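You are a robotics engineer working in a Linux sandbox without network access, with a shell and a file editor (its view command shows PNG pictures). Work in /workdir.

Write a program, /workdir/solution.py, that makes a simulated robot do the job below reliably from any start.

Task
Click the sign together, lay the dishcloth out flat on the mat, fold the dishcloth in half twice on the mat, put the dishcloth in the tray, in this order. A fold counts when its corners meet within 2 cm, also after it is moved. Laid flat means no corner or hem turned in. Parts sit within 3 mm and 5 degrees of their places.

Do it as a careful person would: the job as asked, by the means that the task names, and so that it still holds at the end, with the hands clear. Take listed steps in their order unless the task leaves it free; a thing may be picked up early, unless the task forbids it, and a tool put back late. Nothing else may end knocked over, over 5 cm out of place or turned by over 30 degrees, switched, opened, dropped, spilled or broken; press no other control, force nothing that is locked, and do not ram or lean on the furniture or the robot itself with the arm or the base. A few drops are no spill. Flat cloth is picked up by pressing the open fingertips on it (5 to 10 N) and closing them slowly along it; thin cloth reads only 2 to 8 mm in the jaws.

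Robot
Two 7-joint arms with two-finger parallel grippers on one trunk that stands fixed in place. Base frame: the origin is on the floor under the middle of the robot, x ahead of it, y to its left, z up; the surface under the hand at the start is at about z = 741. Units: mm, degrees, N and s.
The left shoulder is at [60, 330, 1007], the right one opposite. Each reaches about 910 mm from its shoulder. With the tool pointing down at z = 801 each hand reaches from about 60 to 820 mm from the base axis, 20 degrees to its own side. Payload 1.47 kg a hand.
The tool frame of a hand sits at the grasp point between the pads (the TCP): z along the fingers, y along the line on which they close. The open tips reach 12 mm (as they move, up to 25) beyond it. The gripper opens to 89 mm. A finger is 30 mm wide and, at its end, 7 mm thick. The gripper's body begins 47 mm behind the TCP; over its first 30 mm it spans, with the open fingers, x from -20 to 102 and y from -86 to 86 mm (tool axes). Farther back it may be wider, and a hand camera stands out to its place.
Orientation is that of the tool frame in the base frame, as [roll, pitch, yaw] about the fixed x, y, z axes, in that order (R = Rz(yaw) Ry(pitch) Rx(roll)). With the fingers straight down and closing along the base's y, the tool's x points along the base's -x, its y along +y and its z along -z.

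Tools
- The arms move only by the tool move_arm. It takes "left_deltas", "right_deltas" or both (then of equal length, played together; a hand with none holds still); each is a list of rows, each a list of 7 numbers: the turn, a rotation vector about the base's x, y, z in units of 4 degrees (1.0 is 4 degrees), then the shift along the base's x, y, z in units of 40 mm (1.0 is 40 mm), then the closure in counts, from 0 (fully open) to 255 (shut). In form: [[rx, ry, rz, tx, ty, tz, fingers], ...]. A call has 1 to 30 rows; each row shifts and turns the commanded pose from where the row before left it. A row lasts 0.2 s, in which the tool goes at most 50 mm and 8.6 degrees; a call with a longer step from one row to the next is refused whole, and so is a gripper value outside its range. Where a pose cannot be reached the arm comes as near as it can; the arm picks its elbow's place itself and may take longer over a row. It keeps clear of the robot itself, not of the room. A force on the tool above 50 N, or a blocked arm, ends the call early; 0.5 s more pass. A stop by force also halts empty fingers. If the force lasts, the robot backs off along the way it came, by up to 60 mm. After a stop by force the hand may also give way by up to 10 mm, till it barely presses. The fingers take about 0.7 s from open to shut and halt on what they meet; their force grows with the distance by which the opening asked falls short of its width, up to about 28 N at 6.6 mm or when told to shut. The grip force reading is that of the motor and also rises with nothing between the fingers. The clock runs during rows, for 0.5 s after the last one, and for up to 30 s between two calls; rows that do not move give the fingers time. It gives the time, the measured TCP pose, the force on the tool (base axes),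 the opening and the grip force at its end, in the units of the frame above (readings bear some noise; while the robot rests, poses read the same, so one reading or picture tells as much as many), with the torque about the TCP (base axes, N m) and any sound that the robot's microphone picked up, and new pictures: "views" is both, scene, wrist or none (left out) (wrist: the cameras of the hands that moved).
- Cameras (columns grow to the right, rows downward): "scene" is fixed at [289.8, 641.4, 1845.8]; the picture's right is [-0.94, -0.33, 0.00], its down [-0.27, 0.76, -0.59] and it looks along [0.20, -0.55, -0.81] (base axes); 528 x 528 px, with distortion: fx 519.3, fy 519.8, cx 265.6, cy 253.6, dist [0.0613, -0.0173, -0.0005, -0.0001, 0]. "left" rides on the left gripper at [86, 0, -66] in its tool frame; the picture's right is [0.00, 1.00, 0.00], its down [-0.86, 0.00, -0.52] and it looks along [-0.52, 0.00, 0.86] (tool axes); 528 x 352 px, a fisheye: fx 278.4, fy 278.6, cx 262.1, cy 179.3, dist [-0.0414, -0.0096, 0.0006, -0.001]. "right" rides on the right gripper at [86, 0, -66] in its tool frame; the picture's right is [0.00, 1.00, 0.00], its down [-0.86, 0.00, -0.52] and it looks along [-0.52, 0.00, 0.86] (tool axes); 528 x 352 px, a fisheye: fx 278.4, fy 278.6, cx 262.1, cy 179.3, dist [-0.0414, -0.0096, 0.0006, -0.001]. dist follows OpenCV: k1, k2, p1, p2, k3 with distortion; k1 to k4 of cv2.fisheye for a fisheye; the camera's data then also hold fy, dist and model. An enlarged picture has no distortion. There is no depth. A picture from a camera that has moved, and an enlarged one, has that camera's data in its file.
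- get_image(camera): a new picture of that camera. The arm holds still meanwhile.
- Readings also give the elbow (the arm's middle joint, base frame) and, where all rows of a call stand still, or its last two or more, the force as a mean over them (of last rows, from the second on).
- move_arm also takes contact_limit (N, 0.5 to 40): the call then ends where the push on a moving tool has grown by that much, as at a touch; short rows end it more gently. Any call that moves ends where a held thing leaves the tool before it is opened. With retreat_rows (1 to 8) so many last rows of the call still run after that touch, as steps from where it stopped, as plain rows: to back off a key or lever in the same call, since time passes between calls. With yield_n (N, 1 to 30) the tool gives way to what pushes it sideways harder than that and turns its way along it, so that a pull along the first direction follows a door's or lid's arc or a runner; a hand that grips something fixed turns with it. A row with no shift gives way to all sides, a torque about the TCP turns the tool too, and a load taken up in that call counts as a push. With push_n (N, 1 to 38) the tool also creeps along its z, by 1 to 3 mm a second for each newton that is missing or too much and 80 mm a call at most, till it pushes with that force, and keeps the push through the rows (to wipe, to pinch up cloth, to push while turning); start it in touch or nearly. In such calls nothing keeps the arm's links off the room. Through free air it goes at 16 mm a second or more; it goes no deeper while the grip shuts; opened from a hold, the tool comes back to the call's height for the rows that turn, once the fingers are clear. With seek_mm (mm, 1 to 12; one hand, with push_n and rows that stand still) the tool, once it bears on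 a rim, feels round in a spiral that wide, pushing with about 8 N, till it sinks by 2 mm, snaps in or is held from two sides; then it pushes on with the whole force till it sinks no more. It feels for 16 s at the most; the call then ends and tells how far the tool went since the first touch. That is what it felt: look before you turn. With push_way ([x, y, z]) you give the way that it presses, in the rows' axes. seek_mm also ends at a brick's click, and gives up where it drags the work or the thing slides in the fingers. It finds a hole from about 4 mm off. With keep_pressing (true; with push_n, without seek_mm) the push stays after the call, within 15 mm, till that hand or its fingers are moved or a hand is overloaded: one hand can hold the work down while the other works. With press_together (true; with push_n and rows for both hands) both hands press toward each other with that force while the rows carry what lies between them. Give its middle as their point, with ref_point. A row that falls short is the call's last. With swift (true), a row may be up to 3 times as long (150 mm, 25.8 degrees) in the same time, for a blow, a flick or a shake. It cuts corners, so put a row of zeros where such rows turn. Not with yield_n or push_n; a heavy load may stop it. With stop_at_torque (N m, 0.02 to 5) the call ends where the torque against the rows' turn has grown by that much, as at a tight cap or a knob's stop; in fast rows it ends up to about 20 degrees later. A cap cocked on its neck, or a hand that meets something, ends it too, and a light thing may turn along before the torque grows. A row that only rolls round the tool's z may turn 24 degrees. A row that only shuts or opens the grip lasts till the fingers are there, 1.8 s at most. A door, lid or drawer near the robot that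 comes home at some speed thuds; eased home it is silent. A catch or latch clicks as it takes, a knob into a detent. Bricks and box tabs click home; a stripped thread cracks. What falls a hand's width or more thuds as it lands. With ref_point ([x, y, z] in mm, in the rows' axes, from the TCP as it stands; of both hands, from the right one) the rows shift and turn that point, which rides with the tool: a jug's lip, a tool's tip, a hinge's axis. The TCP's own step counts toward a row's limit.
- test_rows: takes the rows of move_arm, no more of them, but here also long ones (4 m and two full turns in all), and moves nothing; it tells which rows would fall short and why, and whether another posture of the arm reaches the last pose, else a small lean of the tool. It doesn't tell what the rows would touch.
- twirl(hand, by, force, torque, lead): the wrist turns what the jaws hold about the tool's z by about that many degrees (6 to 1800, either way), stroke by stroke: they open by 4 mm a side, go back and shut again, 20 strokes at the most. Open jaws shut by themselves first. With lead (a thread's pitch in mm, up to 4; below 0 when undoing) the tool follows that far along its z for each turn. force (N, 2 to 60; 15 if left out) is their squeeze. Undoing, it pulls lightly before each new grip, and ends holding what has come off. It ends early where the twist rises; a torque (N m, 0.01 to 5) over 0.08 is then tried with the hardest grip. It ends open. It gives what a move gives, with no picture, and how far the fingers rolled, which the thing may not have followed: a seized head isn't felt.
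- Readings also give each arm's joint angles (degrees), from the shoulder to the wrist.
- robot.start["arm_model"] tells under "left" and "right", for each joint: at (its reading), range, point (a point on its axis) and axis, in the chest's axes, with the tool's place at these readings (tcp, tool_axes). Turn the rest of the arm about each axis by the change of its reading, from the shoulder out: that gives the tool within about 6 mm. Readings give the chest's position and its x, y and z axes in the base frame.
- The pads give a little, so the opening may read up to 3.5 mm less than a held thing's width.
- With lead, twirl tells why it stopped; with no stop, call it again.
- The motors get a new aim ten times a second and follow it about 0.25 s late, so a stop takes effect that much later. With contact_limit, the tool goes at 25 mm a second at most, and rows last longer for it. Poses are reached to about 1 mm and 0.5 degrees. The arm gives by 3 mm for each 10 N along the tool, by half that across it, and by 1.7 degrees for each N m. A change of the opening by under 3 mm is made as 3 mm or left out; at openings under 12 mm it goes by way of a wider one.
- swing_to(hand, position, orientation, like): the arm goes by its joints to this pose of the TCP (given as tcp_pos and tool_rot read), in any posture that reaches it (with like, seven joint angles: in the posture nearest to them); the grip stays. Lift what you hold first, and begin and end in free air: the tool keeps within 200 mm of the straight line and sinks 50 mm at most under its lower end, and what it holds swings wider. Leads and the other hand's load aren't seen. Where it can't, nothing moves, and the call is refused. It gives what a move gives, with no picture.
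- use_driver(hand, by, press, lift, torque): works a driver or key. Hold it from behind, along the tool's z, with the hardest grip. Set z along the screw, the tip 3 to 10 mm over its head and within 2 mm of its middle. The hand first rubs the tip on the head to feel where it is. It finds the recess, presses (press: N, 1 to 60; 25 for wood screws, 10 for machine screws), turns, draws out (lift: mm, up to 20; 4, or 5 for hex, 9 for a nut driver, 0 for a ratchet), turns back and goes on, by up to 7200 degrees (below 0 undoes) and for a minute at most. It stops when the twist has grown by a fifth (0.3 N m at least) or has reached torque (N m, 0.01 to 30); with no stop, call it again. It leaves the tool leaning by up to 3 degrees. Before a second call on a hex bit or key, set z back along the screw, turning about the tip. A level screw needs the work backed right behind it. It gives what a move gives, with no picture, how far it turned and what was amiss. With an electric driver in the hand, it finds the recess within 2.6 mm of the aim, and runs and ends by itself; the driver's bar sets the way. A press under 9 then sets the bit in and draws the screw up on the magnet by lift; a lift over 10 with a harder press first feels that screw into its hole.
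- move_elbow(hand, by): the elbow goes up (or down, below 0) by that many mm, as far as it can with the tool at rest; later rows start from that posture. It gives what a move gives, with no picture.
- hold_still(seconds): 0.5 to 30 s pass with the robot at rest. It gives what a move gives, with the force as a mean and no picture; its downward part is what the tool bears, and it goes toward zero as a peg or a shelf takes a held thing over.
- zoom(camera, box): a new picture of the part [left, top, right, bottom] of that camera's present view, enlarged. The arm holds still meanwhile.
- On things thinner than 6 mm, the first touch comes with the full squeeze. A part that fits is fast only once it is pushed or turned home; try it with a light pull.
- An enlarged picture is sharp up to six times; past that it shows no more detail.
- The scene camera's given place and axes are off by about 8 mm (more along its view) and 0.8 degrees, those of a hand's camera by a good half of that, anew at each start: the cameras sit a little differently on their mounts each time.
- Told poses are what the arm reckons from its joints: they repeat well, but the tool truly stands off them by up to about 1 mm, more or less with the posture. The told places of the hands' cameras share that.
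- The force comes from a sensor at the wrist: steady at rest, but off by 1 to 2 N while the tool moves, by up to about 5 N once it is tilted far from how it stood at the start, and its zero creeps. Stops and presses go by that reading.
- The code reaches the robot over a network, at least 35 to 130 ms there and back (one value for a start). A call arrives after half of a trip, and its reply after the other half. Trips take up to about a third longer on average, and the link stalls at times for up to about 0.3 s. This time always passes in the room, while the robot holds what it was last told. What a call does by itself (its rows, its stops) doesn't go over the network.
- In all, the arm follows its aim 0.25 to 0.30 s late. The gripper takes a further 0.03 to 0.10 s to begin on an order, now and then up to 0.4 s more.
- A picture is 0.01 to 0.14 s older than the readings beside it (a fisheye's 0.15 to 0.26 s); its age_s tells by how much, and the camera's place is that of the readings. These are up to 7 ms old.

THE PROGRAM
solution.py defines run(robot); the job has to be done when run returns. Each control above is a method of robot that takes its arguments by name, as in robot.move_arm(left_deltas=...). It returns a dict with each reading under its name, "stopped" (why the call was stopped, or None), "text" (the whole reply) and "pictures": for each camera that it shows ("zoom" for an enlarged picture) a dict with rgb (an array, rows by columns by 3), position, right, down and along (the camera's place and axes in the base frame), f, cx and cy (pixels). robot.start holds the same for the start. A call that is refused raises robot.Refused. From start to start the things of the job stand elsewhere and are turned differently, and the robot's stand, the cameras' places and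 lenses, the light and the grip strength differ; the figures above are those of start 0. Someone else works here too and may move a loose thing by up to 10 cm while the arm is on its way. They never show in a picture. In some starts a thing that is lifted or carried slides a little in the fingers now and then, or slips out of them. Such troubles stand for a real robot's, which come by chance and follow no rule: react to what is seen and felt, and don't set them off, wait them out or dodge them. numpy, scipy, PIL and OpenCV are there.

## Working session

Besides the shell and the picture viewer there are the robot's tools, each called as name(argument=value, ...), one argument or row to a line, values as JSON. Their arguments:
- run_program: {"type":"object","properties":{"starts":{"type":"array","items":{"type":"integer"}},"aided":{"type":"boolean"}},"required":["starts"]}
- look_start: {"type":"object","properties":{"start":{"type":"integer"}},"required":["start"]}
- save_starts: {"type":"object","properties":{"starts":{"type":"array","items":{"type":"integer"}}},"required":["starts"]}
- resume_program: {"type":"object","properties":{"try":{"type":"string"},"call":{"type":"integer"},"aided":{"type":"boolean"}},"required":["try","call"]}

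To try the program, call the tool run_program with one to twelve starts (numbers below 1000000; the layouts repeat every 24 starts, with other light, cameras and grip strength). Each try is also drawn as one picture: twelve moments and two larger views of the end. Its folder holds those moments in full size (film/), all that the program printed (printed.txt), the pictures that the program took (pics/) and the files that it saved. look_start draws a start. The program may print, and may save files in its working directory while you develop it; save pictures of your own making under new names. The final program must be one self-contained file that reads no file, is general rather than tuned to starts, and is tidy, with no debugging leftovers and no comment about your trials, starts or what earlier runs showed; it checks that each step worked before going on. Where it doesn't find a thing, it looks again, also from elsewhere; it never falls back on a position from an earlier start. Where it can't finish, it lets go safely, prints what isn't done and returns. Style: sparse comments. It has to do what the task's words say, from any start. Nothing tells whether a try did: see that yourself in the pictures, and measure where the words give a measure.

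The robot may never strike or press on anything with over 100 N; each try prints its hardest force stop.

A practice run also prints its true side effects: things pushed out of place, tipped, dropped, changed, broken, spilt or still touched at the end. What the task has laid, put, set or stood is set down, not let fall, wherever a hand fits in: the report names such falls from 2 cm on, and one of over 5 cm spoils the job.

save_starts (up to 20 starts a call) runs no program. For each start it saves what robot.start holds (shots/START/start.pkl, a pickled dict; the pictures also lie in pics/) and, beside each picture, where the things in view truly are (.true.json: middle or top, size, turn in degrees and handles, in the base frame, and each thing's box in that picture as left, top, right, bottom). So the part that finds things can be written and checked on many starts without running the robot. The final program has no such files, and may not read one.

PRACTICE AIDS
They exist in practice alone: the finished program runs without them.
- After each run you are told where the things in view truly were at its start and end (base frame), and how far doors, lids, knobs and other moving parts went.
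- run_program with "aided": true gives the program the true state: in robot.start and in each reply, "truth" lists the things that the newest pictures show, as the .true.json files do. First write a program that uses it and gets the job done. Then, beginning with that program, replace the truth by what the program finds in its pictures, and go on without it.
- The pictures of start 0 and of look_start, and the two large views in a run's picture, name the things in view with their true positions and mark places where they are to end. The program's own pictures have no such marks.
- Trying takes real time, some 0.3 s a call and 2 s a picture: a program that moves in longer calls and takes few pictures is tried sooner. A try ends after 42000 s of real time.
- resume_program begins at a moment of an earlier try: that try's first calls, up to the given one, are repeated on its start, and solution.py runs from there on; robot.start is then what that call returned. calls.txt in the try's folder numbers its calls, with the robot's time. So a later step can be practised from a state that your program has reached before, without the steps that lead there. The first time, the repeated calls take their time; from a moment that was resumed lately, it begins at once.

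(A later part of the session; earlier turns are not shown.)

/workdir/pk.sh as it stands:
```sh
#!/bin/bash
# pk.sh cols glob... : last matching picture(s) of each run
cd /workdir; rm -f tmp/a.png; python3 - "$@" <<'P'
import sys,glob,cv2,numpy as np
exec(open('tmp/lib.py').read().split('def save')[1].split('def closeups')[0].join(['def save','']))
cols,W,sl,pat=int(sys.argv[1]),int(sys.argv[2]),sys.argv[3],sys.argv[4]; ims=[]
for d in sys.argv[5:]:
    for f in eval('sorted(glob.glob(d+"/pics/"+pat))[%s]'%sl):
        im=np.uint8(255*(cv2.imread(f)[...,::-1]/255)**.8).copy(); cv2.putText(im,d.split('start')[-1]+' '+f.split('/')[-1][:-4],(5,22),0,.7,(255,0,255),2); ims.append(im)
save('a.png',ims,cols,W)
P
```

```bash
cd /workdir; cat src/dbg.py; cat src/j_main.py; wc -l src/*.py
```

```text
# ======== development only
import pickle, time
np.set_printoptions(precision=2, suppress=True, linewidth=200)
LOG = []; CAP=1300; VERBOSE=False
_call = Rig.call
def _logged(self, control, **a):
    if len(LOG)>CAP: raise Hopeless("call cap")
    r = _call(self, control, **a); LOG.append(r); return r
Rig.call = _logged
def show(h, tag=''):
    r = h.rig.reading; s = h.side
    extra = ' / '.join(l for l in r['text'].split('\n') if l and not l.startswith(('left_', 'right_', 'chest', 'time', 'left joints', 'right joints')))
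    print(tag, '#%d' % len(LOG), 't', r['time'], s[0], r[s + '_tcp_pos'], r[s + '_tool_rot'], 'F', r[s + '_ft_force'], 'T', r[s + '_wrist_torque'], 'w', r[s + '_gripper_width'], 'q', np.round(r[s + '_joint angles']).astype(int).tolist(), extra)
def truth(rig, name, say=True):
    for r in LOG[::-1] + [rig.robot.start]:
        t = [t for t in r.get('truth') or [] if t['name'] == name]
        if t:
            if say: print('  T', name, [(k.get('centre', k.get('top')), k.get('yaw'), k.get('tilt'), k.get('foot_top_z')) for k in t])
            return t
def dzoom(h, P, size):
    p, R = h.p, h.R
    Q = np.array([[0, 1, 0], [-.8567, 0, -.5158], [-.5158, 0, .8567]]) @ (R.T @ (P - p) - [86, 0, -66])
    r = np.hypot(Q[0], Q[1]) + 1e-9; th = np.arctan2(r, Q[2]); d = th * (1 - .0414 * th ** 2)
    u = 278 * d * Q[:2] / r + [264, 176]; hw = min(174, size / 2 / norm(Q) * 278); u = np.clip(u, hw, [528 - hw, 352 - hw])
    return h.rig.call('zoom', camera=h.side, box=[int(u[0] - hw), int(u[1] - hw), int(u[0] + hw), int(u[1] + hw)])['pictures']['zoom']
def dlook(P, yaw, elev, dist):
    R = tool(yaw, 90 - elev + 31)
    return np.array(P) - R @ [-.5158, 0, .8567] * dist - R @ [86, 0, -66], R
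def nextcfg():
    import fcntl; lock=open('/workdir/dev/lock','w'); fcntl.flock(lock,fcntl.LOCK_EX)
    L = open('/workdir/dev/cfgs.txt').read().strip().split('\n'); open('/workdir/dev/cfgs.txt', 'w').write('\n'.join(L[1:]) + '\n'); print('CFG', L[0]); return eval('dict(%s)' % L[0])
def true_part(t):
    cls={'sign foot':Foot,'sign post':Post,'card frame':Frame,'offer card':Card,'header clip':Clip}[t['name']]
    R=turn(Z,t['yaw'])
    if cls is Post and t['tilt']>45: R=R@turn(Y,90)
    if cls is Card: R=R@turn(X,-t['tilt'])
    q=cls(np.zeros(3),R); q.place(np.array(t['centre'],float)-R[:,2]*q.height/2,R)
    if cls in (Foot,Frame) and q.p[2]<745: q.place(at(q.p,TABLE),R)
    return q
def true_scene(rig,T):
    M=np.array(T['mat'][0]['top']); F=at(M+[225,100,0],740)
    rig.parts=[Foot(F,turn(Z,-90))]+[true_part(t) for n in ('sign post','card frame','offer card','header clip') for t in T[n]]
    c=T['offer card'][0]; rig.fixtures['block']=[Box(at(np.array(c['centre'])-heading(c['yaw']+90)*1.5,TABLE+10),turn(Z,c['yaw']),(76,28,20))]
    t=T['show tray'][0]; rig.fixtures['tray']=[Box(at(t['top'],771),turn(Z,t['yaw']),(275,407,63))]
    t=T['leaflet'][0] if 'leaflet' in T else dict(centre=F+[185,30,0],yaw=-90)
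    c=np.array(t['centre'],float); R=turn(Z,t['yaw'])
    rig.fixtures['leaflet']=[Box(at(c,873)+R@[0,s*46,0],R@turn(X,s*19),(420,10,282)) for s in (1,-1)]
    return M
_measure=measure; SHOTS=[]; KEEP=False; MUTE=None
def measure(rig,part,views,*a,**k):
    p0,R0=part.centre,part.R; before=part.pose; s=_measure(rig,part,views,*a,**k)
    if KEEP: pickle.dump(dict(name=part.name,before=before,after=part.pose,held=bool(part.holder),a=a,k=k,screens=[(b.centre,b.R,b.half*2) for b in screens(rig,part)],views=[({**v.picture,'rgb':cv2.imencode('.png',v.picture['rgb'])[1]},v.p,v.R,v.width,v.mount) for v in views]),open('m%03d.pkl'%len(SHOTS),'wb'))
    if MUTE is not None: MUTE.append(s)
    else: (dbg if s<.62 or norm(part.centre-p0)>3.5 else dbg2)('  meas m%d'%len(SHOTS),part.name,'sup %.2f'%s,part.centre.round(1),'d',(part.centre-p0).round(1),turn_between(R0,part.R).round(1))
    for v in views:
        im=(255*(v.rgb/255)**.7).astype(np.uint8); pts=np.vstack([outline(v,placed(m.look()[0],*m.pose),screens(rig,m),2)[0] for m in rig.parts if m.stands_on(part)])
        for u in v.project(pts): cv2.circle(im,tuple((u*8).round().astype(int).tolist()),11,(0,255,0),-1,shift=3)
        cv2.putText(im,'%d %s %.2f'%(len(LOG),part.name,s),(5,30),0,1,(255,0,255),2); cv2.imwrite('m%03d.jpg'%len(SHOTS),im[...,::-1]); SHOTS.append(0)
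    return s
def all_truth(rig):
    T={}
    for r in [rig.robot.start]+LOG:
        for t in r.get('truth') or []: T.setdefault(t['name'],{})[tuple(np.round(np.array(t.get('centre',t.get('top')))/30)) if 'post' in t['name'] else 0]=t
    return {k:list(v.values()) for k,v in T.items()}

def dbg2(*a): print('#%d'%len(LOG),*a,file=open('log.txt','a'))
def dbg(*a): dbg2(*a); QUIET or print('#%d'%len(LOG),*a)
QUIET=False
_rec=recognise
def recognise(rig,part,eye):
    global MUTE
    MUTE=[]; ok=_rec(rig,part,eye); (dbg2 if ok else dbg)(' rec m%d'%len(SHOTS),part.name,ok,np.round(MUTE,2),part.centre.round()); MUTE=None
    return ok
def corners_true(rig,fresh=False):
    if fresh: rig.call('get_image',camera='scene')
    t=truth(rig,'dishcloth',False)
    return np.array(t[0]['own_corners']) if t else np.zeros((4,3))
def spread(C): return max(norm(a-c) for a in C for c in C)
def fmt(a): return str(np.round(a).astype(int).tolist()).replace(' ','')
ORDER=[]
def report(rig,cloth,tag):
    C=corners_true(rig,True); M=rig.mat[0]; head='%s m%.2f a%.2f yaw %.0f'%(tag,cloth.match,cloth.area/cloth.size.prod(),cloth.yaw)
    if not C.any(): return dbg(head)
    dbg2(tag,fmt(C-M))
    if tag in ('open','cover'):
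        err=max(min(norm(c[:2]-k[:2]) for k in cloth.corners) for c in C)
        return dbg(head,'at',fmt((cloth.p-M)[:2]),'warp %.0f err %.0f'%(cloth.warp,err))
    if tag=='strip':
        i=np.argsort(C[:,1]); a,b=i[:2][np.argsort(C[i[:2],2])],i[2:][np.argsort(C[i[2:],2])]; ORDER[:]=[a[0],a[1],b[1],b[0]]
        return dbg(head,'top-bottom',fmt(C[a[1]]-C[a[0]]),fmt(C[b[1]]-C[b[0]]))
    L=C[ORDER or [1,0,3,2]]; out=cloth.R[:,0]*np.sign((L.mean(0)-cloth.p)@cloth.R[:,0]); side=cloth.R[:,1]*np.sign((L.mean(0)-cloth.p)@cloth.R[:,1])
    dbg(head,'L2,3,4-L1',fmt((L[1:]-L[0])@np.array([out,side,Z]).T),'SPREAD %.0f'%spread(C))
def keep(rig,name='state.pkl'):
    pickle.dump(dict(mat=rig.mat,low=rig.low,high=rig.high,fixtures={k:[(b.centre,b.R,b.half*2) for b in v] for k,v in rig.fixtures.items()},parts=[(q.name,q.pose) for q in rig.parts],mounts=[h.eye.mount for h in rig.hands]),open(name,'wb'))
def restore(robot,path):
    st=pickle.load(open(path,'rb')); rig=Rig(robot); rig.mat,rig.low,rig.high=st['mat'],st['low'],st['high']
    rig.fixtures={k:[Box(*b) for b in v] for k,v in st['fixtures'].items()}
    rig.parts=[{'foot':Foot,'post':Post,'frame':Frame,'card':Card,'clip':Clip}[n](*pose) for n,pose in st['parts']]
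    for h,m in zip(rig.hands,st['mounts']): h.eye.mount,h.eye.calibrated=m,True
    return rig
def fake_sign(rig):
    f=rig.all(Foot)[0]; rig.fixtures['sign']=[Box(f.p+Z*85,f.R,(96,22,170))]
CFG=dict(run='066_start28',td=74,d=44,d1=18,push=11,share=.58,droll=2.2,sweep=10,end=-1,least=0,g=100,gx=-45,gap=54,l1=40,l2=22,wait=40,pics=1)
def peek(rig,tag,zoom=None):
    C=corners_true(rig,True); dbg(tag,fmt(C-rig.mat[0]),'spread %.0f'%spread(C) if spread(C)<100 else '')
    return C
def shot(rig,tag):
    if not CFG['pics']: return
    peek(rig,tag); pic=LOG[-1]['pictures']['scene']; v=View(pic,Z,np.eye(3),0); u=v.project(at(rig.mat[0],800)); u=np.clip(u,110,418)
    rig.call('zoom',camera='scene',box=[int(k) for k in (*(u-110),*(u+110))])


# ---------------------------------------------------------------- the job

def persist(rig, step):
    """Runs a step, which begins by looking, until it has worked."""
    for attempt in range(3):
        try:
            return step(rig, attempt)
        except Failed as why:
            print(f"Trying again: {why}.")
            back_off(rig)
    raise Hopeless("it failed three times")


def first_fold(rig, attempt):
    fold_lengthwise(rig, lay_out(rig, rig.mat[0] + Y * (0 if attempt else 350)))


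def second_fold(rig, attempt):
    strip = see_cloth(rig, rig.mat[0] + X * 35, HALF)
    report(rig, strip, 'strip')
    if not strip.is_neat():
        raise Failed("the first fold is not neat")
    fold_across(rig, strip, CFG['d'] + 4 * attempt)


def into_tray(rig, attempt):
    see_tray(rig)
    quarter = see_cloth(rig, rig.mat[0] + X * 35, QUARTER)
    report(rig, quarter, 'quarter'); rig.right.eye.zoom(quarter.p, 260)
    if not quarter.is_neat():
        raise Failed("the second fold is not neat")
    put_away(rig, quarter, CFG['td'] + 3 * attempt)
    laid = Cloth(see_tray(rig), QUARTER)
    report(rig, laid, 'tray'); rig.right.eye.zoom(laid.p, 300)
  398 src/a_core.py
   81 src/b_view.py
  124 src/c_fit.py
  221 src/d_parts.py
  111 src/dbg.py
  290 src/e_chart.py
   71 src/f_plan.py
  292 src/g_sign.py
  228 src/h_cloth.py
  215 src/i_fold.py
   36 src/j_main.py
 2067 total
```

resume_program(
  try="103_start106",
  call=131,
  aided=true,
)

```text
start 106: the program ran to its end; ended at 304 s after 61 calls; force stops 0; side effects: none; picture: runs/104_start106/film.png
truly, at the start (base frame, mm): card frame middle [700.0, -240.0, 768.0], turned -79.0 degrees; offer card middle [743.0, 162.0, 778.0], turned -100.0 degrees; header clip middle [721.0, 269.0, 755.0], turned -3.0 degrees; sign post middle [676.0, -98.0, 750.0], turned -20.0 degrees; sign post middle [767.0, -70.0, 749.0], turned 109.0 degrees; dishcloth middle [461.0, 312.0, 740.0], its own corners [[267.0, 431.0, 698.0], [274.0, 153.0, 736.0], [673.0, 198.0, 741.0], [637.0, 477.0, 741.0]], 100% lying open; mat top [490.0, -50.0, 741.0], turned -90.0 degrees; show tray top [592.0, -472.0, 744.0], turned -91.0 degrees
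truly, at the end (base frame, mm): card frame middle [700.0, -240.0, 768.0], turned -79.0 degrees; offer card middle [743.0, 162.0, 778.0], turned -100.0 degrees; header clip middle [721.0, 269.0, 755.0], turned -3.0 degrees; sign post middle [676.0, -98.0, 750.0], turned -20.0 degrees; sign post middle [767.0, -70.0, 749.0], turned 109.0 degrees; dishcloth middle [450.0, 29.0, 750.0], its own corners [[457.0, -66.0, 753.0], [540.0, -41.0, 742.0], [533.0, -19.0, 742.0], [482.0, -7.0, 742.0]], 26% lying open; mat top [490.0, -50.0, 741.0], turned -90.0 degrees; show tray top [592.0, -472.0, 744.0], turned -91.0 degrees
CFG run='103_start106'
#13 flat
#13 [[1.3], [0.5]]
#20 pinch [1.9, 1.9]
#22 1 [[-156,-186,17],[-150,-167,18],[-164,154,10],[-161,165,10]] 
#25 2 [[-62,-203,2],[-57,-194,1],[-55,173,1],[-57,189,3]] 
#28 3 [[-8,-181,15],[-2,-164,18],[-18,151,9],[-21,161,9]] 
#31 4 [[23,-197,10],[24,-168,17],[3,-132,13],[-10,-93,6]] 
#34 5 [[-49,-56,5],[41,-28,1],[36,-2,1],[-14,18,1]] 
#39 6 [[-49,-56,5],[41,-28,1],[36,-3,1],[-14,19,1]] 
#42 7 [[-26,-15,28],[48,5,1],[43,27,1],[-7,41,1]] spread 85
#46 8 [[-33,-18,12],[50,7,1],[43,29,1],[-8,41,1]] spread 90
#60 quarter m0.80 a1.02 yaw 2 L2,3,4-L1 [[-84,23,11],[-57,-36,0],[-6,-22,0]] SPREAD 90
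```

```bash
cd /workdir; cat src/h_cloth.py
```

```text
# ---------------------------------------------------------------- seeing the cloth

OPEN, HALF, QUARTER = (400, 282), (400, 141), (200, 141)
CORNERS = np.array([(-1, -1), (1, -1), (1, 1), (-1, 1)])


class Cloth:
    """The cloth's outline as a rectangle of the given size; x runs along it, to the left or away from the robot."""

    def __init__(self, chart, size):
        fabric, ground = chart.layer("cloth", MAT + 1), sum(chart.layer(shade, MAT + 1) for shade in ("mat", "table", "tray"))
        ground = np.minimum(ground, 1)
        mask = largest(grown(grown(grown(fabric > 0.5, 3), -8), 5))
        self.size, self.area = np.array(size, float), mask.sum() * CELL ** 2
        self.match, self.p, self.yaw = chart.slab(np.float32(mask) - ground, size, range(-44, 136, 4))
        fall = np.dstack(np.gradient(cv2.GaussianBlur(np.float32(mask), (0, 0), 1.5)))
        rim = mask & ~grown(mask, -CELL) & grown(ground > 0.5, 8)
        self.rim = (chart.grid[rim] - unit(fall[rim] + 1e-9) * CELL / 2 - self.p[:2]) @ self.R[:2, :2]
        self.corners = np.array([self.point(self.corner(signs)) for signs in CORNERS])

    R = property(lambda self: turn(Z, self.yaw))

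    @property
    def warp(self):
        """How far the worst corner lies from that of a true rectangle."""
        ideal, seen = (CORNERS * self.size / 2) @ (1, 1j), (self.corners - self.corners.mean(0)) @ (1, 1j, 0)
        return np.abs(seen - ideal * np.exp(1j * np.angle(np.vdot(ideal, seen)))).max()

    def is_neat(self, match=0.88):
        return self.match > match and 0.9 < self.area / self.size.prod() < 1.15

    def point(self, local):
        return at(self.p + self.R[:, :2] @ local, MAT)

    def edge(self, axis, sign, place, reach=40):
        """Where the outline crosses this axis on this side, at a place along the other axis."""
        across, along = self.rim[:, axis], self.rim[:, 1 - axis]
        near = ((np.abs(across - sign * self.size[axis] / 2) < 25) & (np.abs(along - place) < reach)
                & (np.abs(along) < self.size[1 - axis] / 2 - 14))
        if near.sum() < 8:
            return sign * self.size[axis] / 2
        return least_squares(lambda v: v[0] + v[1] * (along[near] - place) - across[near],
                             (np.median(across[near]), 0), loss="soft_l1").x[0]

    def corner(self, signs):
        return np.array([self.edge(axis, signs[axis], signs[1 - axis] * self.size[1 - axis] / 2, 90) for axis in (0, 1)])


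def look_down(hand, place):
    """A list with a wide picture of this place from above; it is empty if the hand cannot get there."""
    spots = hand.eye.vantages(place, (0, hand.outward(place)), (31, 40, 50), (400,), 12)
    hand.grip(89)
    for spot in sorted(spots, key=lambda spot: spot[3] + 10 * spot[1][2, 2] + 4 * abs(spot[1][1, 0]))[:2]:
        with contextlib.suppress(Failed):
            hand.go(*spot[:3])
            return [hand.eye.wide()]
    return []


def bare_chart(rig, views, leftmost=np.inf):
    if not views:
        raise Failed("no camera can be brought over the cloth")
    chart = Chart(views, rig.low - 12, np.minimum(rig.high, (np.inf, leftmost)))
    mask_known(rig, chart)
    return chart


def see_cloth(rig, centre, size):
    """Measures the cloth in a picture by each hand."""
    views = []
    for hand in rig.hands:
        hand.other.park()
        views += look_down(hand, centre + Y * hand.sign * size[0] / 5)
    return Cloth(bare_chart(rig, views), size)


# ---------------------------------------------------------------- laying the cloth out

Stance = collections.namedtuple("Stance", "cost hand track posture bodies")


def stances(hand, tracks, opening, drawbacks=0, marks=7):
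    """Those tracks of poses that the arm can follow, the easiest first."""
    marks = np.linspace(0, len(tracks[0]) - 1, marks).astype(int)
    p, R = (np.array([[track[i][k] for track in tracks] for i in marks]) for k in (0, 1))
    first, worst = hand.chain.postures(p[0] + Z * 60, R[0])
    q, bodies = first, []
    for pose in zip(p, R):
        q, strain = hand.chain.solve(*pose, q, relax=6)
        worst = np.maximum(worst, strain)
        bodies.append(hand.body(q, opening))
    bodies = np.stack(bodies, 1)
    gap = hand.rig.clearance(bodies, floor=False).min(1)
    cost = worst + np.maximum(0, 25 - gap) / 3 + drawbacks
    return [Stance(cost[i], hand, tracks[i], first[i], bodies[i]) for i in cost.argsort() if worst[i] < 15 and gap[i] > 4]


def easiest(choices):
    if not choices:
        raise Failed("the hand cannot reach the cloth")
    return choices[0]


def best_pair(lefts, rights, apart=45):
    """The easiest two stances in which the arms keep apart."""
    for pair in sorted(itertools.product(lefts, rights), key=lambda pair: pair[0].cost + pair[1].cost)[:1500]:
        a, b = (stance.bodies[:, stance.bodies[0, :, 3] > 10] for stance in pair)
        if (norm(a[:, :, None, :3] - b[:, None, :, :3]) - a[:, :, None, 3] - b[:, None, :, 3]).min() > apart:
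            return pair
    raise Failed("the hands cannot reach the cloth")


def together(hands, tracks, **options):
    """Plays the tracks to their ends; cloth that merely brushes past open fingers is no reason to stop."""
    rig = hands[0].rig
    while tracks[0]:
        stopped = rig.play(dict(zip(hands, tracks)), **options)
        if stopped and ("left the tool" not in stopped or all(track[0][2] is None and hand.opening == 0
                                                              for hand, track in zip(hands, tracks))):
            raise Failed(stopped)
        tracks = [track[rig.rows_played:] for track in tracks]


def approach(chosen, opening):
    """Brings the hands to just above the beginnings of their tracks."""
    hands = [stance.hand for stance in chosen]
    order = sorted(chosen, key=lambda stance: stance.hand.sign * stance.track[0][0][1])
    order[0].hand.other.park()
    for stance in order:
        stance.hand.grip(opening)
        stance.hand.go(stance.track[0][0] + Z * 60, stance.track[0][1], stance.posture)
    together(hands, [[(stance.track[0][0] + Z * z, None, None) for z in (40, 22, 10, 5, 5)] for stance in chosen])
    return hands


def rise(hands):
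    together(hands, [[(hand.aim_p + Z * z, None, None) for z in (8, 20, 40, 65, 90)] for hand in hands])


def pressings(hand, way, places):
    """Stances for pressing on one of these places of the cloth (along, across, drawback) as it goes its way."""
    tracks, drawbacks = [], []
    for (along, across, drawback), spin, tilt in itertools.product(places, range(0, 360, 45), (0, 22)):
        tips = [at(pose, MAT) + turn(Z, pose[2]) @ (along, across, 0) for pose in way]
        tools = [tool(pose[2] + spin, tilt) for pose in way]
        if min(p[0] for p in tips) > hand.rig.low[0] + 36:
            tracks.append([(p - R[:, 2] * tip(45) + Z * 15 * sin(tilt), R) for p, R in zip(tips, tools)])
            drawbacks.append(drawback + tilt / 3)
    return stances(hand, tracks, 45, np.array(drawbacks)) if tracks else []


def slide(chosen):
    """Draws the cloth along under the fingertips."""
    hands = approach(chosen, 45)
    press = dict(push_n=6, push_way=[0, 0, -1])
    together(hands, [[(None, None, None)] * 5 for _ in hands], **press)
    together(hands, [[(at(p, stance.hand.aim_p[2]), R, None) for p, R in stance.track] for stance in chosen], **press)
    rise(hands)


def uncover(rig):
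    """Draws the cloth back from the parts, as far as it can hang over the table's edge without sliding off."""
    cloth = see_cloth(rig, rig.mat[0] + Y * 350, OPEN)
    report(rig, cloth, 'cover')
    far = (cloth.corners[1] + cloth.corners[2]) / 2
    pull = min(85, far[0] - rig.low[0] - 250)
    if pull > 20 and abs(cloth.yaw) < 40:
        way = np.linspace(at(cloth.p, cloth.yaw), at(cloth.p - X * pull, cloth.yaw), 8)
        choices = []
        for hand in rig.hands:
            sides = hand.sign * np.array([105, 75, 45])
            alongs = (rig.low[0] + 42 + pull - cloth.p[0] + sides * sin(cloth.yaw)) / cos(cloth.yaw)
            choices.append(pressings(hand, way, list(zip(alongs, sides, (0, 2, 5)))))
        slide(best_pair(*choices))


def way_round(cloth, centre, yaw):
    """Poses (x, y, yaw) that swing the cloth round its far corner, which first draws back from what stands behind."""
    corner = np.array([200, -141, 0])
    start, end = cloth.p + cloth.R @ corner, centre + turn(Z, yaw) @ corner
    way = []
    for t in np.linspace(0, 1, 2 + int((7 * abs(yaw - cloth.yaw) + norm(end - start)) / 18)):
        shares = (min(1, 2.5 * t), t * t, 0) if start[0] > end[0] else (min(1, 2.5 * t), t, 0)
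        now = cloth.yaw + (yaw - cloth.yaw) * t
        way.append(at(start + (end - start) * shares - turn(Z, now) @ corner, now))
    return way


def swing_round(rig, cloth, centre, yaw):
    way = way_round(cloth, centre, yaw)
    pair = best_pair(pressings(rig.left, way, [(160, -105, 0), (125, -105, 3), (160, -60, 3)]),
                     pressings(rig.right, way, [(along, -105, along / 15 + 11) for along in range(-155, 30, 20)]))
    dbg('slide', [(float(s.cost.round(1)), fmt((s.track[0][0] - cloth.p) @ cloth.R)) for s in pair])
    slide(pair)


def square_up(rig, cloth, centre, yaw):
    """Draws the two corners of one long edge to their places, which pulls the rest straight."""
    R = turn(Z, yaw)
    misses = CORNERS * OPEN / 2 - ((cloth.corners - centre) @ R)[:, :2]
    pair = max(((1, 0), (2, 3)), key=lambda pair: sum(norm(misses[i]) + misses[i, 1] * CORNERS[i, 1] for i in pair))
    choices = []
    for hand, i in zip(rig.hands, pair):
        begin = cloth.corners[i] - R[:, :2] @ (CORNERS[i] * 36)
        end = begin + R[:, :2] @ (misses[i] + CORNERS[i] * (2, 0))
        choices.append(pressings(hand, np.linspace(at(begin, yaw), at(end, yaw), 8), [(0, 0, 0)]))
    dbg('square', pair, fmt(misses))
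    slide(best_pair(*choices))


def lay_out(rig, place):
    centre, yaw = rig.mat
    hem = centre + np.linspace((-141, -200, 10), (141, -200, 10), 9)
    goal = centre + Y * np.clip(35 - rig.fixtures["tray"][0].distance(hem).min(), 0, 14)
    for _ in range(6):
        cloth = see_cloth(rig, place, OPEN)
        report(rig, cloth, 'open')
        on_mat = (np.abs((cloth.corners - centre) @ turn(Z, yaw))[:, :2] < (160, 226)).all()
        if on_mat and cloth.warp < 7:
            return cloth
        if norm(cloth.p - goal) > 45 or abs(cloth.yaw - yaw - 90) > 12:
            swing_round(rig, cloth, goal, yaw + 90)
        else:
            square_up(rig, cloth, goal, yaw + 90)
        place = centre
    raise Hopeless("the cloth could not be laid out on the mat")
```

```bash
cd /workdir; rm -f tmp/a.png; ./pk.sh 3 1500 ":" "*_zoom.png" runs/104_start106; ls runs/104_start106/pics | head -50
```

```text
158_scene.json
158_scene.png
159_left.json
159_left.png
160_right.json
160_right.png
165_left.json
165_left.png
171_right.json
171_right.png
172_scene.json
172_scene.png
183_scene.json
183_scene.png
184_zoom.json
184_zoom.png
186_scene.json
186_scene.png
187_zoom.json
187_zoom.png
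189_scene.json
189_scene.png
190_zoom.json
190_zoom.png
192_scene.json
192_scene.png
193_zoom.json
193_zoom.png
195_scene.json
195_scene.png
196_zoom.json
196_zoom.png
200_scene.json
200_scene.png
201_zoom.json
201_zoom.png
203_scene.json
203_scene.png
204_zoom.json
204_zoom.png
207_scene.json
207_scene.png
208_zoom.json
208_zoom.png
214_left.json
214_left.png
221_right.json
221_right.png
222_scene.json
222_scene.png
```

View /workdir/tmp/a.png

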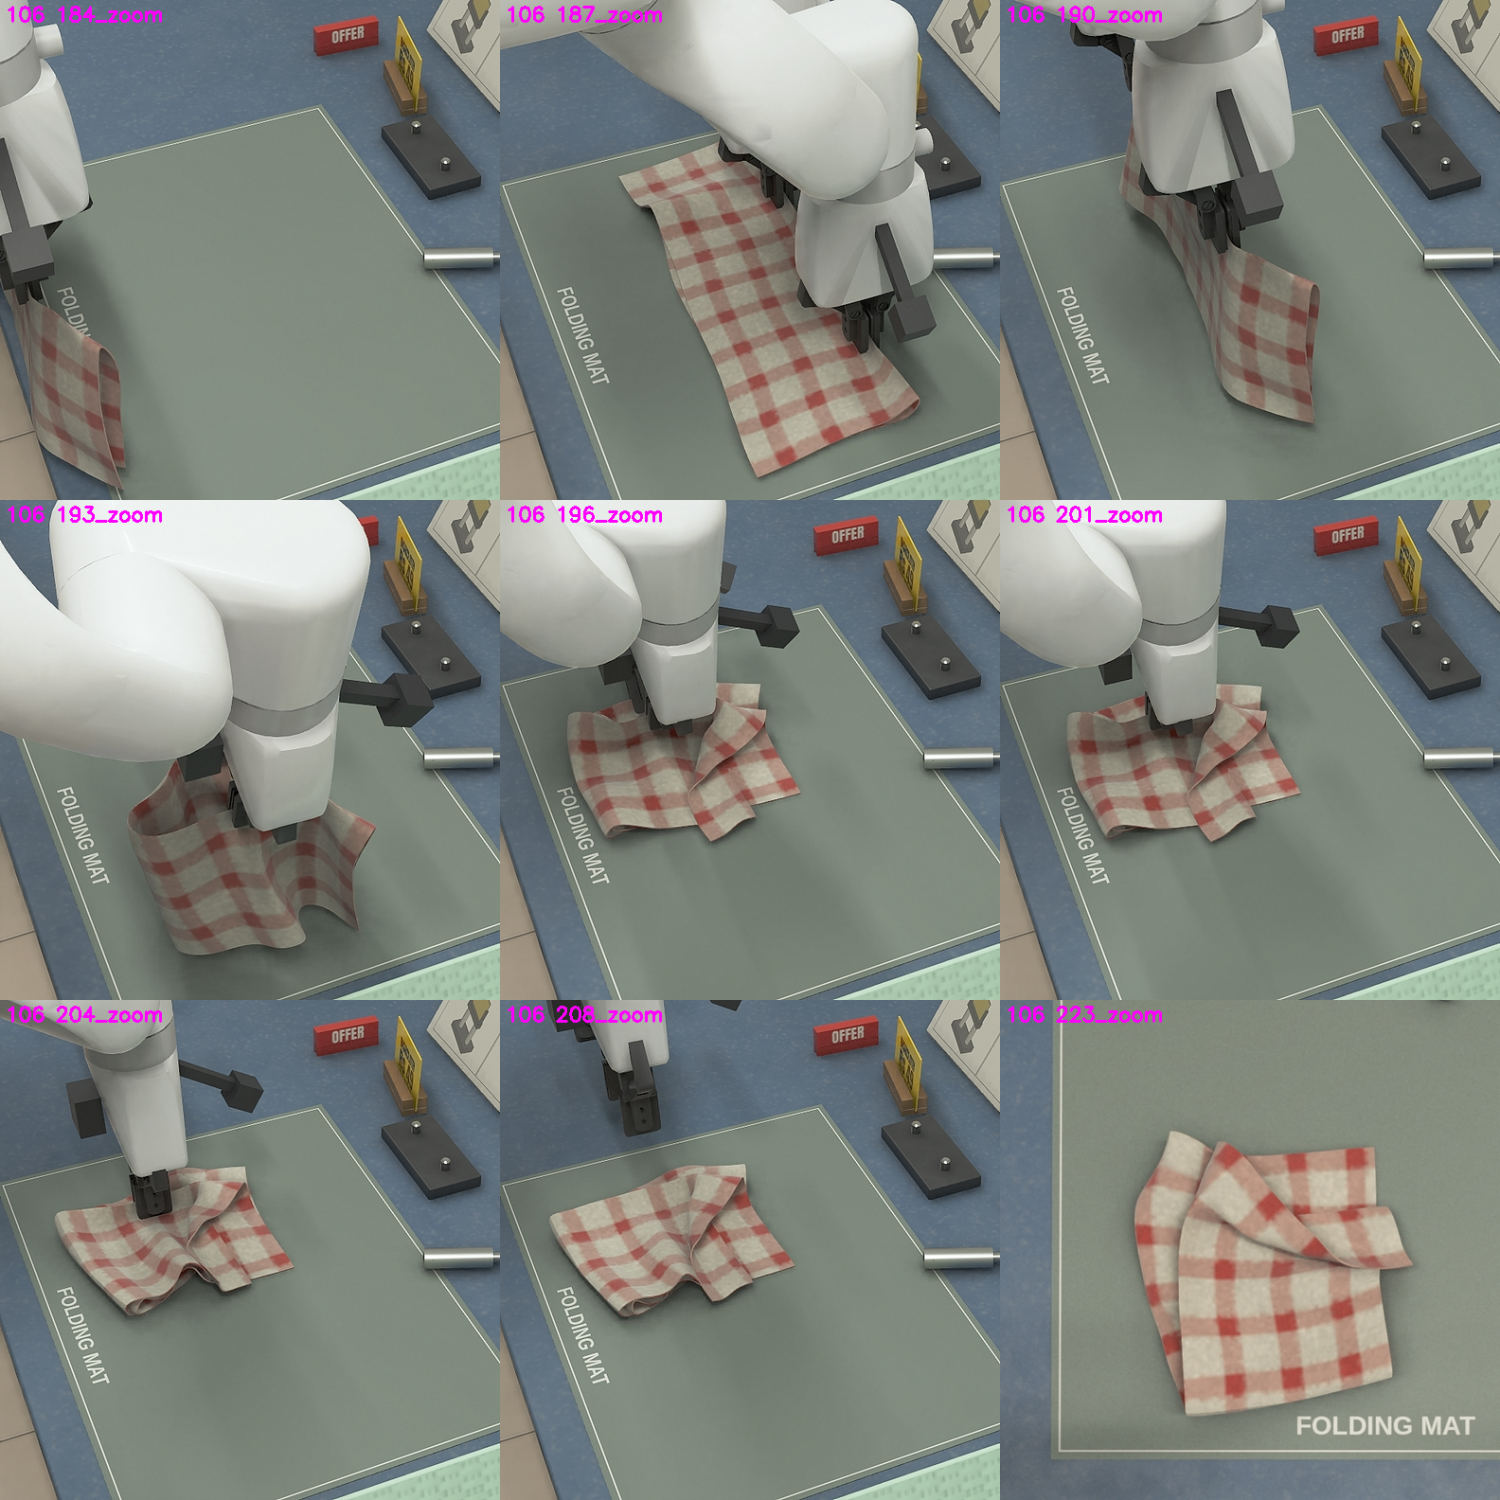

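```bash
cd /workdir; cat src/a_core.py
```

```text
"""Click the price sign together, then lay out, fold twice and put away the dishcloth."""
import collections
import contextlib
import functools
import itertools
import re

import cv2
import numpy as np
from scipy.optimize import least_squares
from scipy.spatial.transform import Rotation

X, Y, Z = np.eye(3)
TABLE = 740.0
MAT = 741.0


class Failed(Exception):
    """A step did not work."""


class Hopeless(Exception):
    """Trying again will not help."""


# ---------------------------------------------------------------- geometry

def unit(v):
    v = np.asarray(v, float)
    return v / np.linalg.norm(v, axis=-1, keepdims=True)


def norm(v):
    return np.linalg.norm(v, axis=-1)


def sin(deg):
    return np.sin(np.radians(deg))


def cos(deg):
    return np.cos(np.radians(deg))


def wrap(deg, period=360):
    return (deg + period / 2) % period - period / 2


def heading(deg):
    return np.array([cos(deg), sin(deg), 0.0])


def bearing(v):
    return np.degrees(np.arctan2(v[1], v[0]))


def at(p, z):
    return np.array([p[0], p[1], z], float)


def turn(axis, deg):
    return Rotation.from_rotvec(unit(axis) * np.radians(deg)).as_matrix()


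def turn_between(R0, R1):
    return Rotation.from_matrix(R1 @ R0.T).as_rotvec(degrees=True)


def tool(azimuth, tilt=0.0, roll=0.0):
    """Fingers down, camera side toward the azimuth; a positive tilt points them to that side."""
    return turn(Z, azimuth) @ turn(Y, -tilt) @ turn(X, roll) @ np.diag([1.0, -1.0, -1.0])


def tip(width):
    """How far the fingertips reach beyond the TCP at this opening."""
    return 12 + 13 * np.sqrt(max(0.0, 1 - (width / 89) ** 2))


def ramp(n):
    return np.arange(1, n + 1) / n


def polyline(points, step):
    points = np.array(points, float)
    s = np.r_[0, np.cumsum(norm(np.diff(points, axis=0)))]
    marks = ramp(int(np.ceil(s[-1] / step))) * s[-1]
    return np.stack([np.interp(marks, s, column) for column in points.T], 1)


class Box:
    def __init__(self, centre, R, size):
        self.centre, self.R, self.half = np.array(centre, float), R, np.array(size, float) / 2

    def lattice(self):
        return block(*np.outer(self.half, np.linspace(-1, 1, 7))) @ self.R.T + self.centre

    def distance(self, points):
        d = np.abs((points - self.centre) @ self.R) - self.half
        return norm(np.maximum(d, 0)) + np.minimum(d.max(-1), 0)

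    def hides(self, origin, points, margin):
        start, ways = (origin - self.centre) @ self.R, (points - origin) @ self.R + 1e-9
        a, b = (-self.half - margin - start) / ways, (self.half + margin - start) / ways
        enter, leave = np.minimum(a, b).max(-1), np.maximum(a, b).min(-1)
        return (enter < leave) & (enter < 1) & (enter > 0)


def boxed(pieces, p, R):
    return [Box(p + R @ (piece.min(0) + piece.max(0)) / 2, R, np.ptp(piece, axis=0)) for piece in pieces]


def balls_in(low, high, radius):
    """Spheres (x, y, z, r) that line the inside of a box."""
    low, high = np.array(low) + radius, np.array(high) - radius
    axes = [np.linspace(a, b, 1 + int(np.ceil(abs(b - a) / (1.6 * radius) - 1e-6))) for a, b in zip(low, high)]
    return np.array([(*p, radius) for p in itertools.product(*axes)])


@functools.lru_cache(None)
def hand_shape(width):
    w, t = width / 2, tip(width)
    linkage = [(x, w + y, t - z, 10) for x in (-4, 4) for y, z in ((10, 46), (22, 55), (34, 64), (42 - w / 5, 68 + w / 4))]
    finger = np.vstack([balls_in((-15, w, t - 14), (15, w + 7, t), 3.5),
                        balls_in((-15, w, t - 44), (15, w + 14, t - 13), 7), linkage])
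    body = np.vstack([balls_in((-24, -51, -75), (24, 51, -46), 12),
                      balls_in((-36, -52, -175), (36, 52, -70), 26),
                      balls_in((-54, -18, -122), (-30, 18, -80), 12),
                      balls_in((76, -20, -102), (110, 20, -60), 14),
                      [(45, 0, -115, 12), (65, 0, -103, 12), (0, 0, -200, 44), (0, 0, -245, 48)]])
    return np.vstack([finger, finger * [1, -1, 1, 1], body])


# ---------------------------------------------------------------- kinematics

class Chain:
    """Batched kinematics of one arm, from the model that the robot tells."""

    def __init__(self, start, side):
        model = start["arm_model"][side]
        origin, axes = np.array(start["chest position"]), np.array(start["chest axes"])
        self.zero, self.limits = np.array(model["at"]), np.array(model["range"])
        self.points = np.array(model["point"]) @ axes + origin
        self.axes = unit(np.array(model["axis"]) @ axes)
        self.tcp = np.array(model["tcp"]) @ axes + origin
        self.frame = Rotation.from_matrix((np.array(model["tool_axes"]) @ axes).T).as_matrix()
        self.skew = np.array([np.cross(np.eye(3), a) for a in self.axes])
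        self.shoulder = self.points[0]

    def forward(self, q):
        d = np.radians(q - self.zero)[..., None, None]
        turns = np.eye(3) + np.sin(d) * self.skew + (1 - np.cos(d)) * (self.skew @ self.skew)
        R, t = np.tile(np.eye(3), (len(q), 1, 1)), np.zeros((len(q), 3))
        points, axes = np.empty((2, len(q), 7, 3))
        for i in range(7):
            points[:, i], axes[:, i] = R @ self.points[i] + t, R @ self.axes[i]
            R = R @ turns[:, i]
            t = points[:, i] - R @ self.points[i]
        return R @ self.tcp + t, R @ self.frame, points, axes

    def linearise(self, q, p, R):
        p0, R0, points, axes = self.forward(q)
        error = np.c_[p - p0, 200 * Rotation.from_matrix(R @ R0.swapaxes(1, 2)).as_rotvec()]
        return error, np.concatenate([np.cross(axes, p0[:, None] - points), 200 * axes], 2)

    def solve(self, p, R, q, relax=30):
        """Joint angles and a strain figure (above 10: out of reach) for each pose, starting from q."""
        weight = np.array([0, 0, 60, 0, 20, 0, 3.0])
        for i in range(relax + 12):
            error, Jt = self.linearise(q, p, R)
            error *= np.minimum(1, 120 / (norm(error) + 1e-9))[:, None]
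            pull = weight * (i < relax)
            step = np.linalg.solve(Jt @ Jt.swapaxes(1, 2) + np.diag(pull + 40),
                                   Jt @ error[..., None] - (pull * np.radians(q))[..., None])[..., 0]
            q = np.clip(q + np.clip(np.degrees(step), -20, 20), self.limits[:, 0] + 3, self.limits[:, 1] - 3)
        error, Jt = self.linearise(q, p, R)
        margin = np.minimum(q - self.limits[:, 0], self.limits[:, 1] - q)
        agility = np.linalg.svd(Jt, compute_uv=False)[:, -1]
        strain = ((q[:, 2] / 50) ** 2 + (q[:, 4] / 70) ** 2 + (q[:, 6] / 170) ** 2
                  + (np.maximum(0, 25 - margin) ** 2).sum(1) / 80
                  + (np.maximum(0, 50 - q[:, 3]) / 9) ** 2 + (np.maximum(0, 50 - agility) / 18) ** 2)
        return q, strain + np.where(norm(error) > 1, 100 + norm(error), 0)

    def postures(self, p, R):
        """The most relaxed posture, elbow up, for each pose."""
        p, R = np.reshape(p, (-1, 3)), np.reshape(R, (-1, 3, 3))
        out = p - 240 * R[:, :, 2] - self.shoulder
        base = np.degrees(np.arctan2(out[:, 1], out[:, 0])) * self.axes[0, 2].round()
        seeds = np.array([(0, 10, 0, 105, q5, q6, q7) for q5, q6 in ((0, 60), (0, -40), (50, 40), (-50, 40))
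                          for q7 in (-110, 0, 110)], float)
        q = np.tile(seeds, (len(p), 1))
        q[:, 0] = np.repeat(base, len(seeds))
        q, strain = self.solve(np.repeat(p, len(seeds), 0), np.repeat(R, len(seeds), 0), q)
        best = strain.reshape(len(p), -1).argmin(1) + np.arange(len(p)) * len(seeds)
        return q[best], strain[best]

    def links(self, q):
        """Spheres along the upper arm and the cranked forearm."""
        points, axes = self.forward(q)[2:]
        shoulder, elbow, wrist = points[:, 1], points[:, 3], points[:, 4]
        crank = wrist - axes[:, 4] * ((wrist - elbow) * axes[:, 4]).sum(1, keepdims=True) * 0.7
        balls = [np.c_[a + (b - a) * t, np.full(len(q), radius)] for a, b, radius, count
                 in ((shoulder, elbow, 66.0, 4), (elbow, crank, 58.0, 2), (crank, wrist, 52.0, 4)) for t in ramp(count)]
        return np.stack(balls, 1)


# ---------------------------------------------------------------- motion

class Rig:
    """The robot with its latest readings and what is known to stand around it."""

    def __init__(self, robot):
        self.robot, self.reading, self.settled, self.rows_played = robot, robot.start, False, 0
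        self.fixtures, self.parts = {"unseen": [Box((950, 0, TABLE + 130), np.eye(3), (460, 1400, 260))]}, []
        self.mat, self.low, self.high, self.doubted, self.dropped = None, None, None, [], False
        self.left, self.right = self.hands = Hand(self, "left"), Hand(self, "right")

    def call(self, control, **arguments):
        try:
            reply = getattr(self.robot, control)(**arguments)
        except self.robot.Refused as why:
            raise Failed(f"{control} was refused: {why}") from None
        if "left_tcp_pos" in reply:
            self.reading, self.settled = reply, control == "hold_still"
        return reply

    def all(self, kind):
        return [part for part in self.parts if type(part) is kind]

    def settle(self):
        """Pictures lag behind the readings, so they only count once the arms have come to rest."""
        if not self.settled:
            self.call("hold_still", seconds=0.8)

    def play(self, tracks, **options):
        """Runs (position, orientation, opening) rows for each hand; None keeps a value. Returns why it stopped."""
        for first in range(0, len(next(iter(tracks.values()))), 30):
            before = {hand: (hand.aim_p, hand.aim_R) for hand in tracks}
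            rows = {hand.side + "_deltas": [hand.row(*pose) for pose in track[first:first + 30]]
                    for hand, track in tracks.items()}
            try:
                stopped = self.call("move_arm", views="none", **rows, **options)["stopped"]
            except Failed:
                for hand, aim in before.items():
                    hand.aim_p, hand.aim_R = aim
                raise
            self.rows_played = first + next((int(n) for n in re.findall(r"in row (\d+)", stopped or "")), 30)
            for hand in tracks:
                if stopped or "push_n" in options:
                    hand.aim_p = hand.p
                if stopped and norm(turn_between(hand.R, hand.aim_R)) > 1.5:
                    hand.aim_R = hand.R
            if stopped:
                return stopped
        return None

    def clearance(self, balls, ignore=(), floor=True):
        """Least gap between each set of spheres and the room."""
        gap = balls[..., 2] - TABLE if floor else np.full(balls.shape[:-1], 999.0)
        loose = [part.boxes() for part in self.parts if part not in ignore and not part.holder]
        for box in itertools.chain(*self.fixtures.values(), *loose):
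            gap = np.minimum(gap, box.distance(balls[..., :3]))
        return (gap - balls[..., 3]).min(-1)


class Hand:
    def __init__(self, rig, side):
        self.rig, self.side = rig, side
        self.sign = 1 if side == "left" else -1
        self.chain = Chain(rig.robot.start, side)
        self.aim_p, self.aim_R = self.p, self.R
        self.opening = 0.0 if self.read("finger_force") > 10 else float(self.width)
        self.held, self.squeezed = None, 0.0
        self.eye = Eye(self)

    def read(self, name):
        return np.array(self.rig.reading[f"{self.side}_{name}"], float)

    p = property(lambda self: self.read("tcp_pos"))
    R = property(lambda self: Rotation.from_euler("xyz", self.read("tool_rot"), degrees=True).as_matrix())
    q = property(lambda self: self.read("joint angles"))
    width = property(lambda self: self.read("gripper_width"))
    force = property(lambda self: self.read("ft_force"))
    torque = property(lambda self: self.read("wrist_torque"))
    other = property(lambda self: self.rig.right if self.sign > 0 else self.rig.left)

    def outward(self, p):
        return bearing(p - self.chain.shoulder)

    def row(self, p, R, opening):
        p = self.aim_p if p is None else np.array(p, float)
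        R = self.aim_R if R is None else R
        self.opening = self.opening if opening is None else float(opening)
        row = [*turn_between(self.aim_R, R) / 4, *(p - self.aim_p) / 40, np.clip(255 * (1 - self.opening / 89), 0, 255)]
        self.aim_p, self.aim_R = p, R
        return [float(v) for v in row]

    def play(self, track, **options):
        return self.rig.play({self: track}, **options)

    def line(self, p=None, R=None, opening=None, step=25.0, rows=None):
        p = self.aim_p if p is None else np.array(p, float)
        spin = np.zeros(3) if R is None else turn_between(self.aim_R, R)
        rows = rows or int(max(1, np.ceil(norm(p - self.aim_p) / step), np.ceil(norm(spin) / 6)))
        return [(self.aim_p + (p - self.aim_p) * t,
                 Rotation.from_rotvec(spin * t, degrees=True).as_matrix() @ self.aim_R, opening) for t in ramp(rows)]

    def move(self, p=None, R=None, opening=None, step=25.0, rest=0):
        """A straight move through free air, which has to arrive."""
        p, R = self.aim_p if p is None else p, self.aim_R if R is None else R
        for _ in range(2):
            stopped = self.play(self.line(p, R, opening, step) + [(None, None, None)] * rest)
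            if stopped:
                break
            if norm(self.p - p) < 3 and norm(turn_between(self.R, R)) < 2:
                return
            self.aim_p, self.aim_R = self.p, self.R
        raise Failed(f"the {self.side} hand did not arrive: {stopped or 'out of reach'}")

    def grip(self, opening):
        if opening != self.opening:
            self.play([(None, None, opening)] + [(None, None, None)] * (2 if opening == 0 else 0))

    def shape(self, p, R, opening):
        balls = np.vstack([hand_shape(round(float(opening))), *([self.held.balls()] if self.held else [])])
        centres = np.einsum("nij,kj->nki", np.reshape(R, (-1, 3, 3)), balls[:, :3]) + np.reshape(p, (-1, 1, 3))
        return np.concatenate([centres, np.broadcast_to(balls[:, 3:], (*centres.shape[:2], 1))], 2)

    def body(self, q, opening):
        p, R = self.chain.forward(q)[:2]
        return np.concatenate([self.shape(p, R, opening), self.chain.links(q)], 1)

    def room(self, q, opening, ignore=(), alone=False):
        """Least gap to the room and, unless that is going to make way, to the other arm in each posture."""
        mine = self.body(q, opening)
        if alone:
            return self.rig.clearance(mine, ignore)
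        theirs = self.other.body(self.other.q[None], self.other.width)[0]
        large, theirs = mine[:, mine[0, :, 3] > 10], theirs[theirs[:, 3] > 10]
        apart = norm(large[:, :, None, :3] - theirs[:, :3]) - large[:, :, None, 3] - theirs[:, 3]
        return np.minimum(self.rig.clearance(mine, ignore), apart.min((1, 2)) - 30)

    def route(self, goal):
        """Postures from here to the goal that keep clear, raising the arm where needed."""
        start, best = self.q, None
        ends = self.room(np.array([start, goal]), self.width).min()
        for lift, fold in ((0, 0), (12, 0), (20, 15), (32, 20), (45, 35)):
            up = np.array([0, -lift, 0, fold, 0, 0, 0.0])
            via = [start, goal] if lift == 0 else [start, *np.clip([start + up, goal + up], *(self.chain.limits + [6, -6]).T), goal]
            gap = self.room(polyline(via, 4), self.width).min()
            if best is None or gap > best[0]:
                best = gap, via
            if gap > min(30, ends - 2):
                break
        if best[0] < min(6, ends - 2):
            raise Failed(f"no clear way for the {self.side} arm")
        return best[1]

    def swing(self, q):
        """Goes to a posture along the joints' straight line, in parts that the robot takes as given."""
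        start = self.q
        p = self.chain.forward(start + (q - start) * np.linspace(0, 1, 13)[:, None])[0]
        bulge = norm(p - np.linspace(p[0], p[-1], 13)).max()
        if bulge > 120 or p[:, 2].min() < min(p[0, 2], p[-1, 2]) - 30:
            self.swing((start + q) / 2)
            return self.swing(q)
        p, R = (v[0] for v in self.chain.forward(q[None])[:2])
        try:
            stopped = self.rig.call("swing_to", hand=self.side, position=p.tolist(), like=q.tolist(),
                                    orientation=Rotation.from_matrix(R).as_euler("xyz", degrees=True).tolist())["stopped"]
        except Failed:
            if np.abs(q - start).max() < 25:
                raise
            self.swing((start + q) / 2)
            return self.swing(q)
        self.aim_p, self.aim_R = (self.p, self.R) if stopped else (p, R)
        if stopped:
            raise Failed(f"the {self.side} arm was stopped: {stopped}")

    def go(self, p, R, q=None):
        if q is None:
            (q,), (strain,) = self.chain.postures(p, R)
            if strain > 100:
                raise Failed(f"the {self.side} arm cannot reach {np.round(p)}")
        if np.abs(q - self.q).max() < 12 and self.room(polyline([self.q, q + 1e-3], 3), self.width).min() > 10:
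            return self.move(p, R)
        for posture in self.route(q)[1:]:
            self.swing(posture)

    def home_in(self, p, R):
        """Corrects for the play in the joints."""
        self.move(p, R, step=10, rest=2)
        if norm(self.p - p) > 0.4:
            self.move(self.aim_p + p - self.p, rest=2)

    def park(self):
        p = np.array([330, self.sign * 600, 1010.0])
        if norm(self.p - p) > 20:
            self.go(p, tool(self.outward(p)))
```

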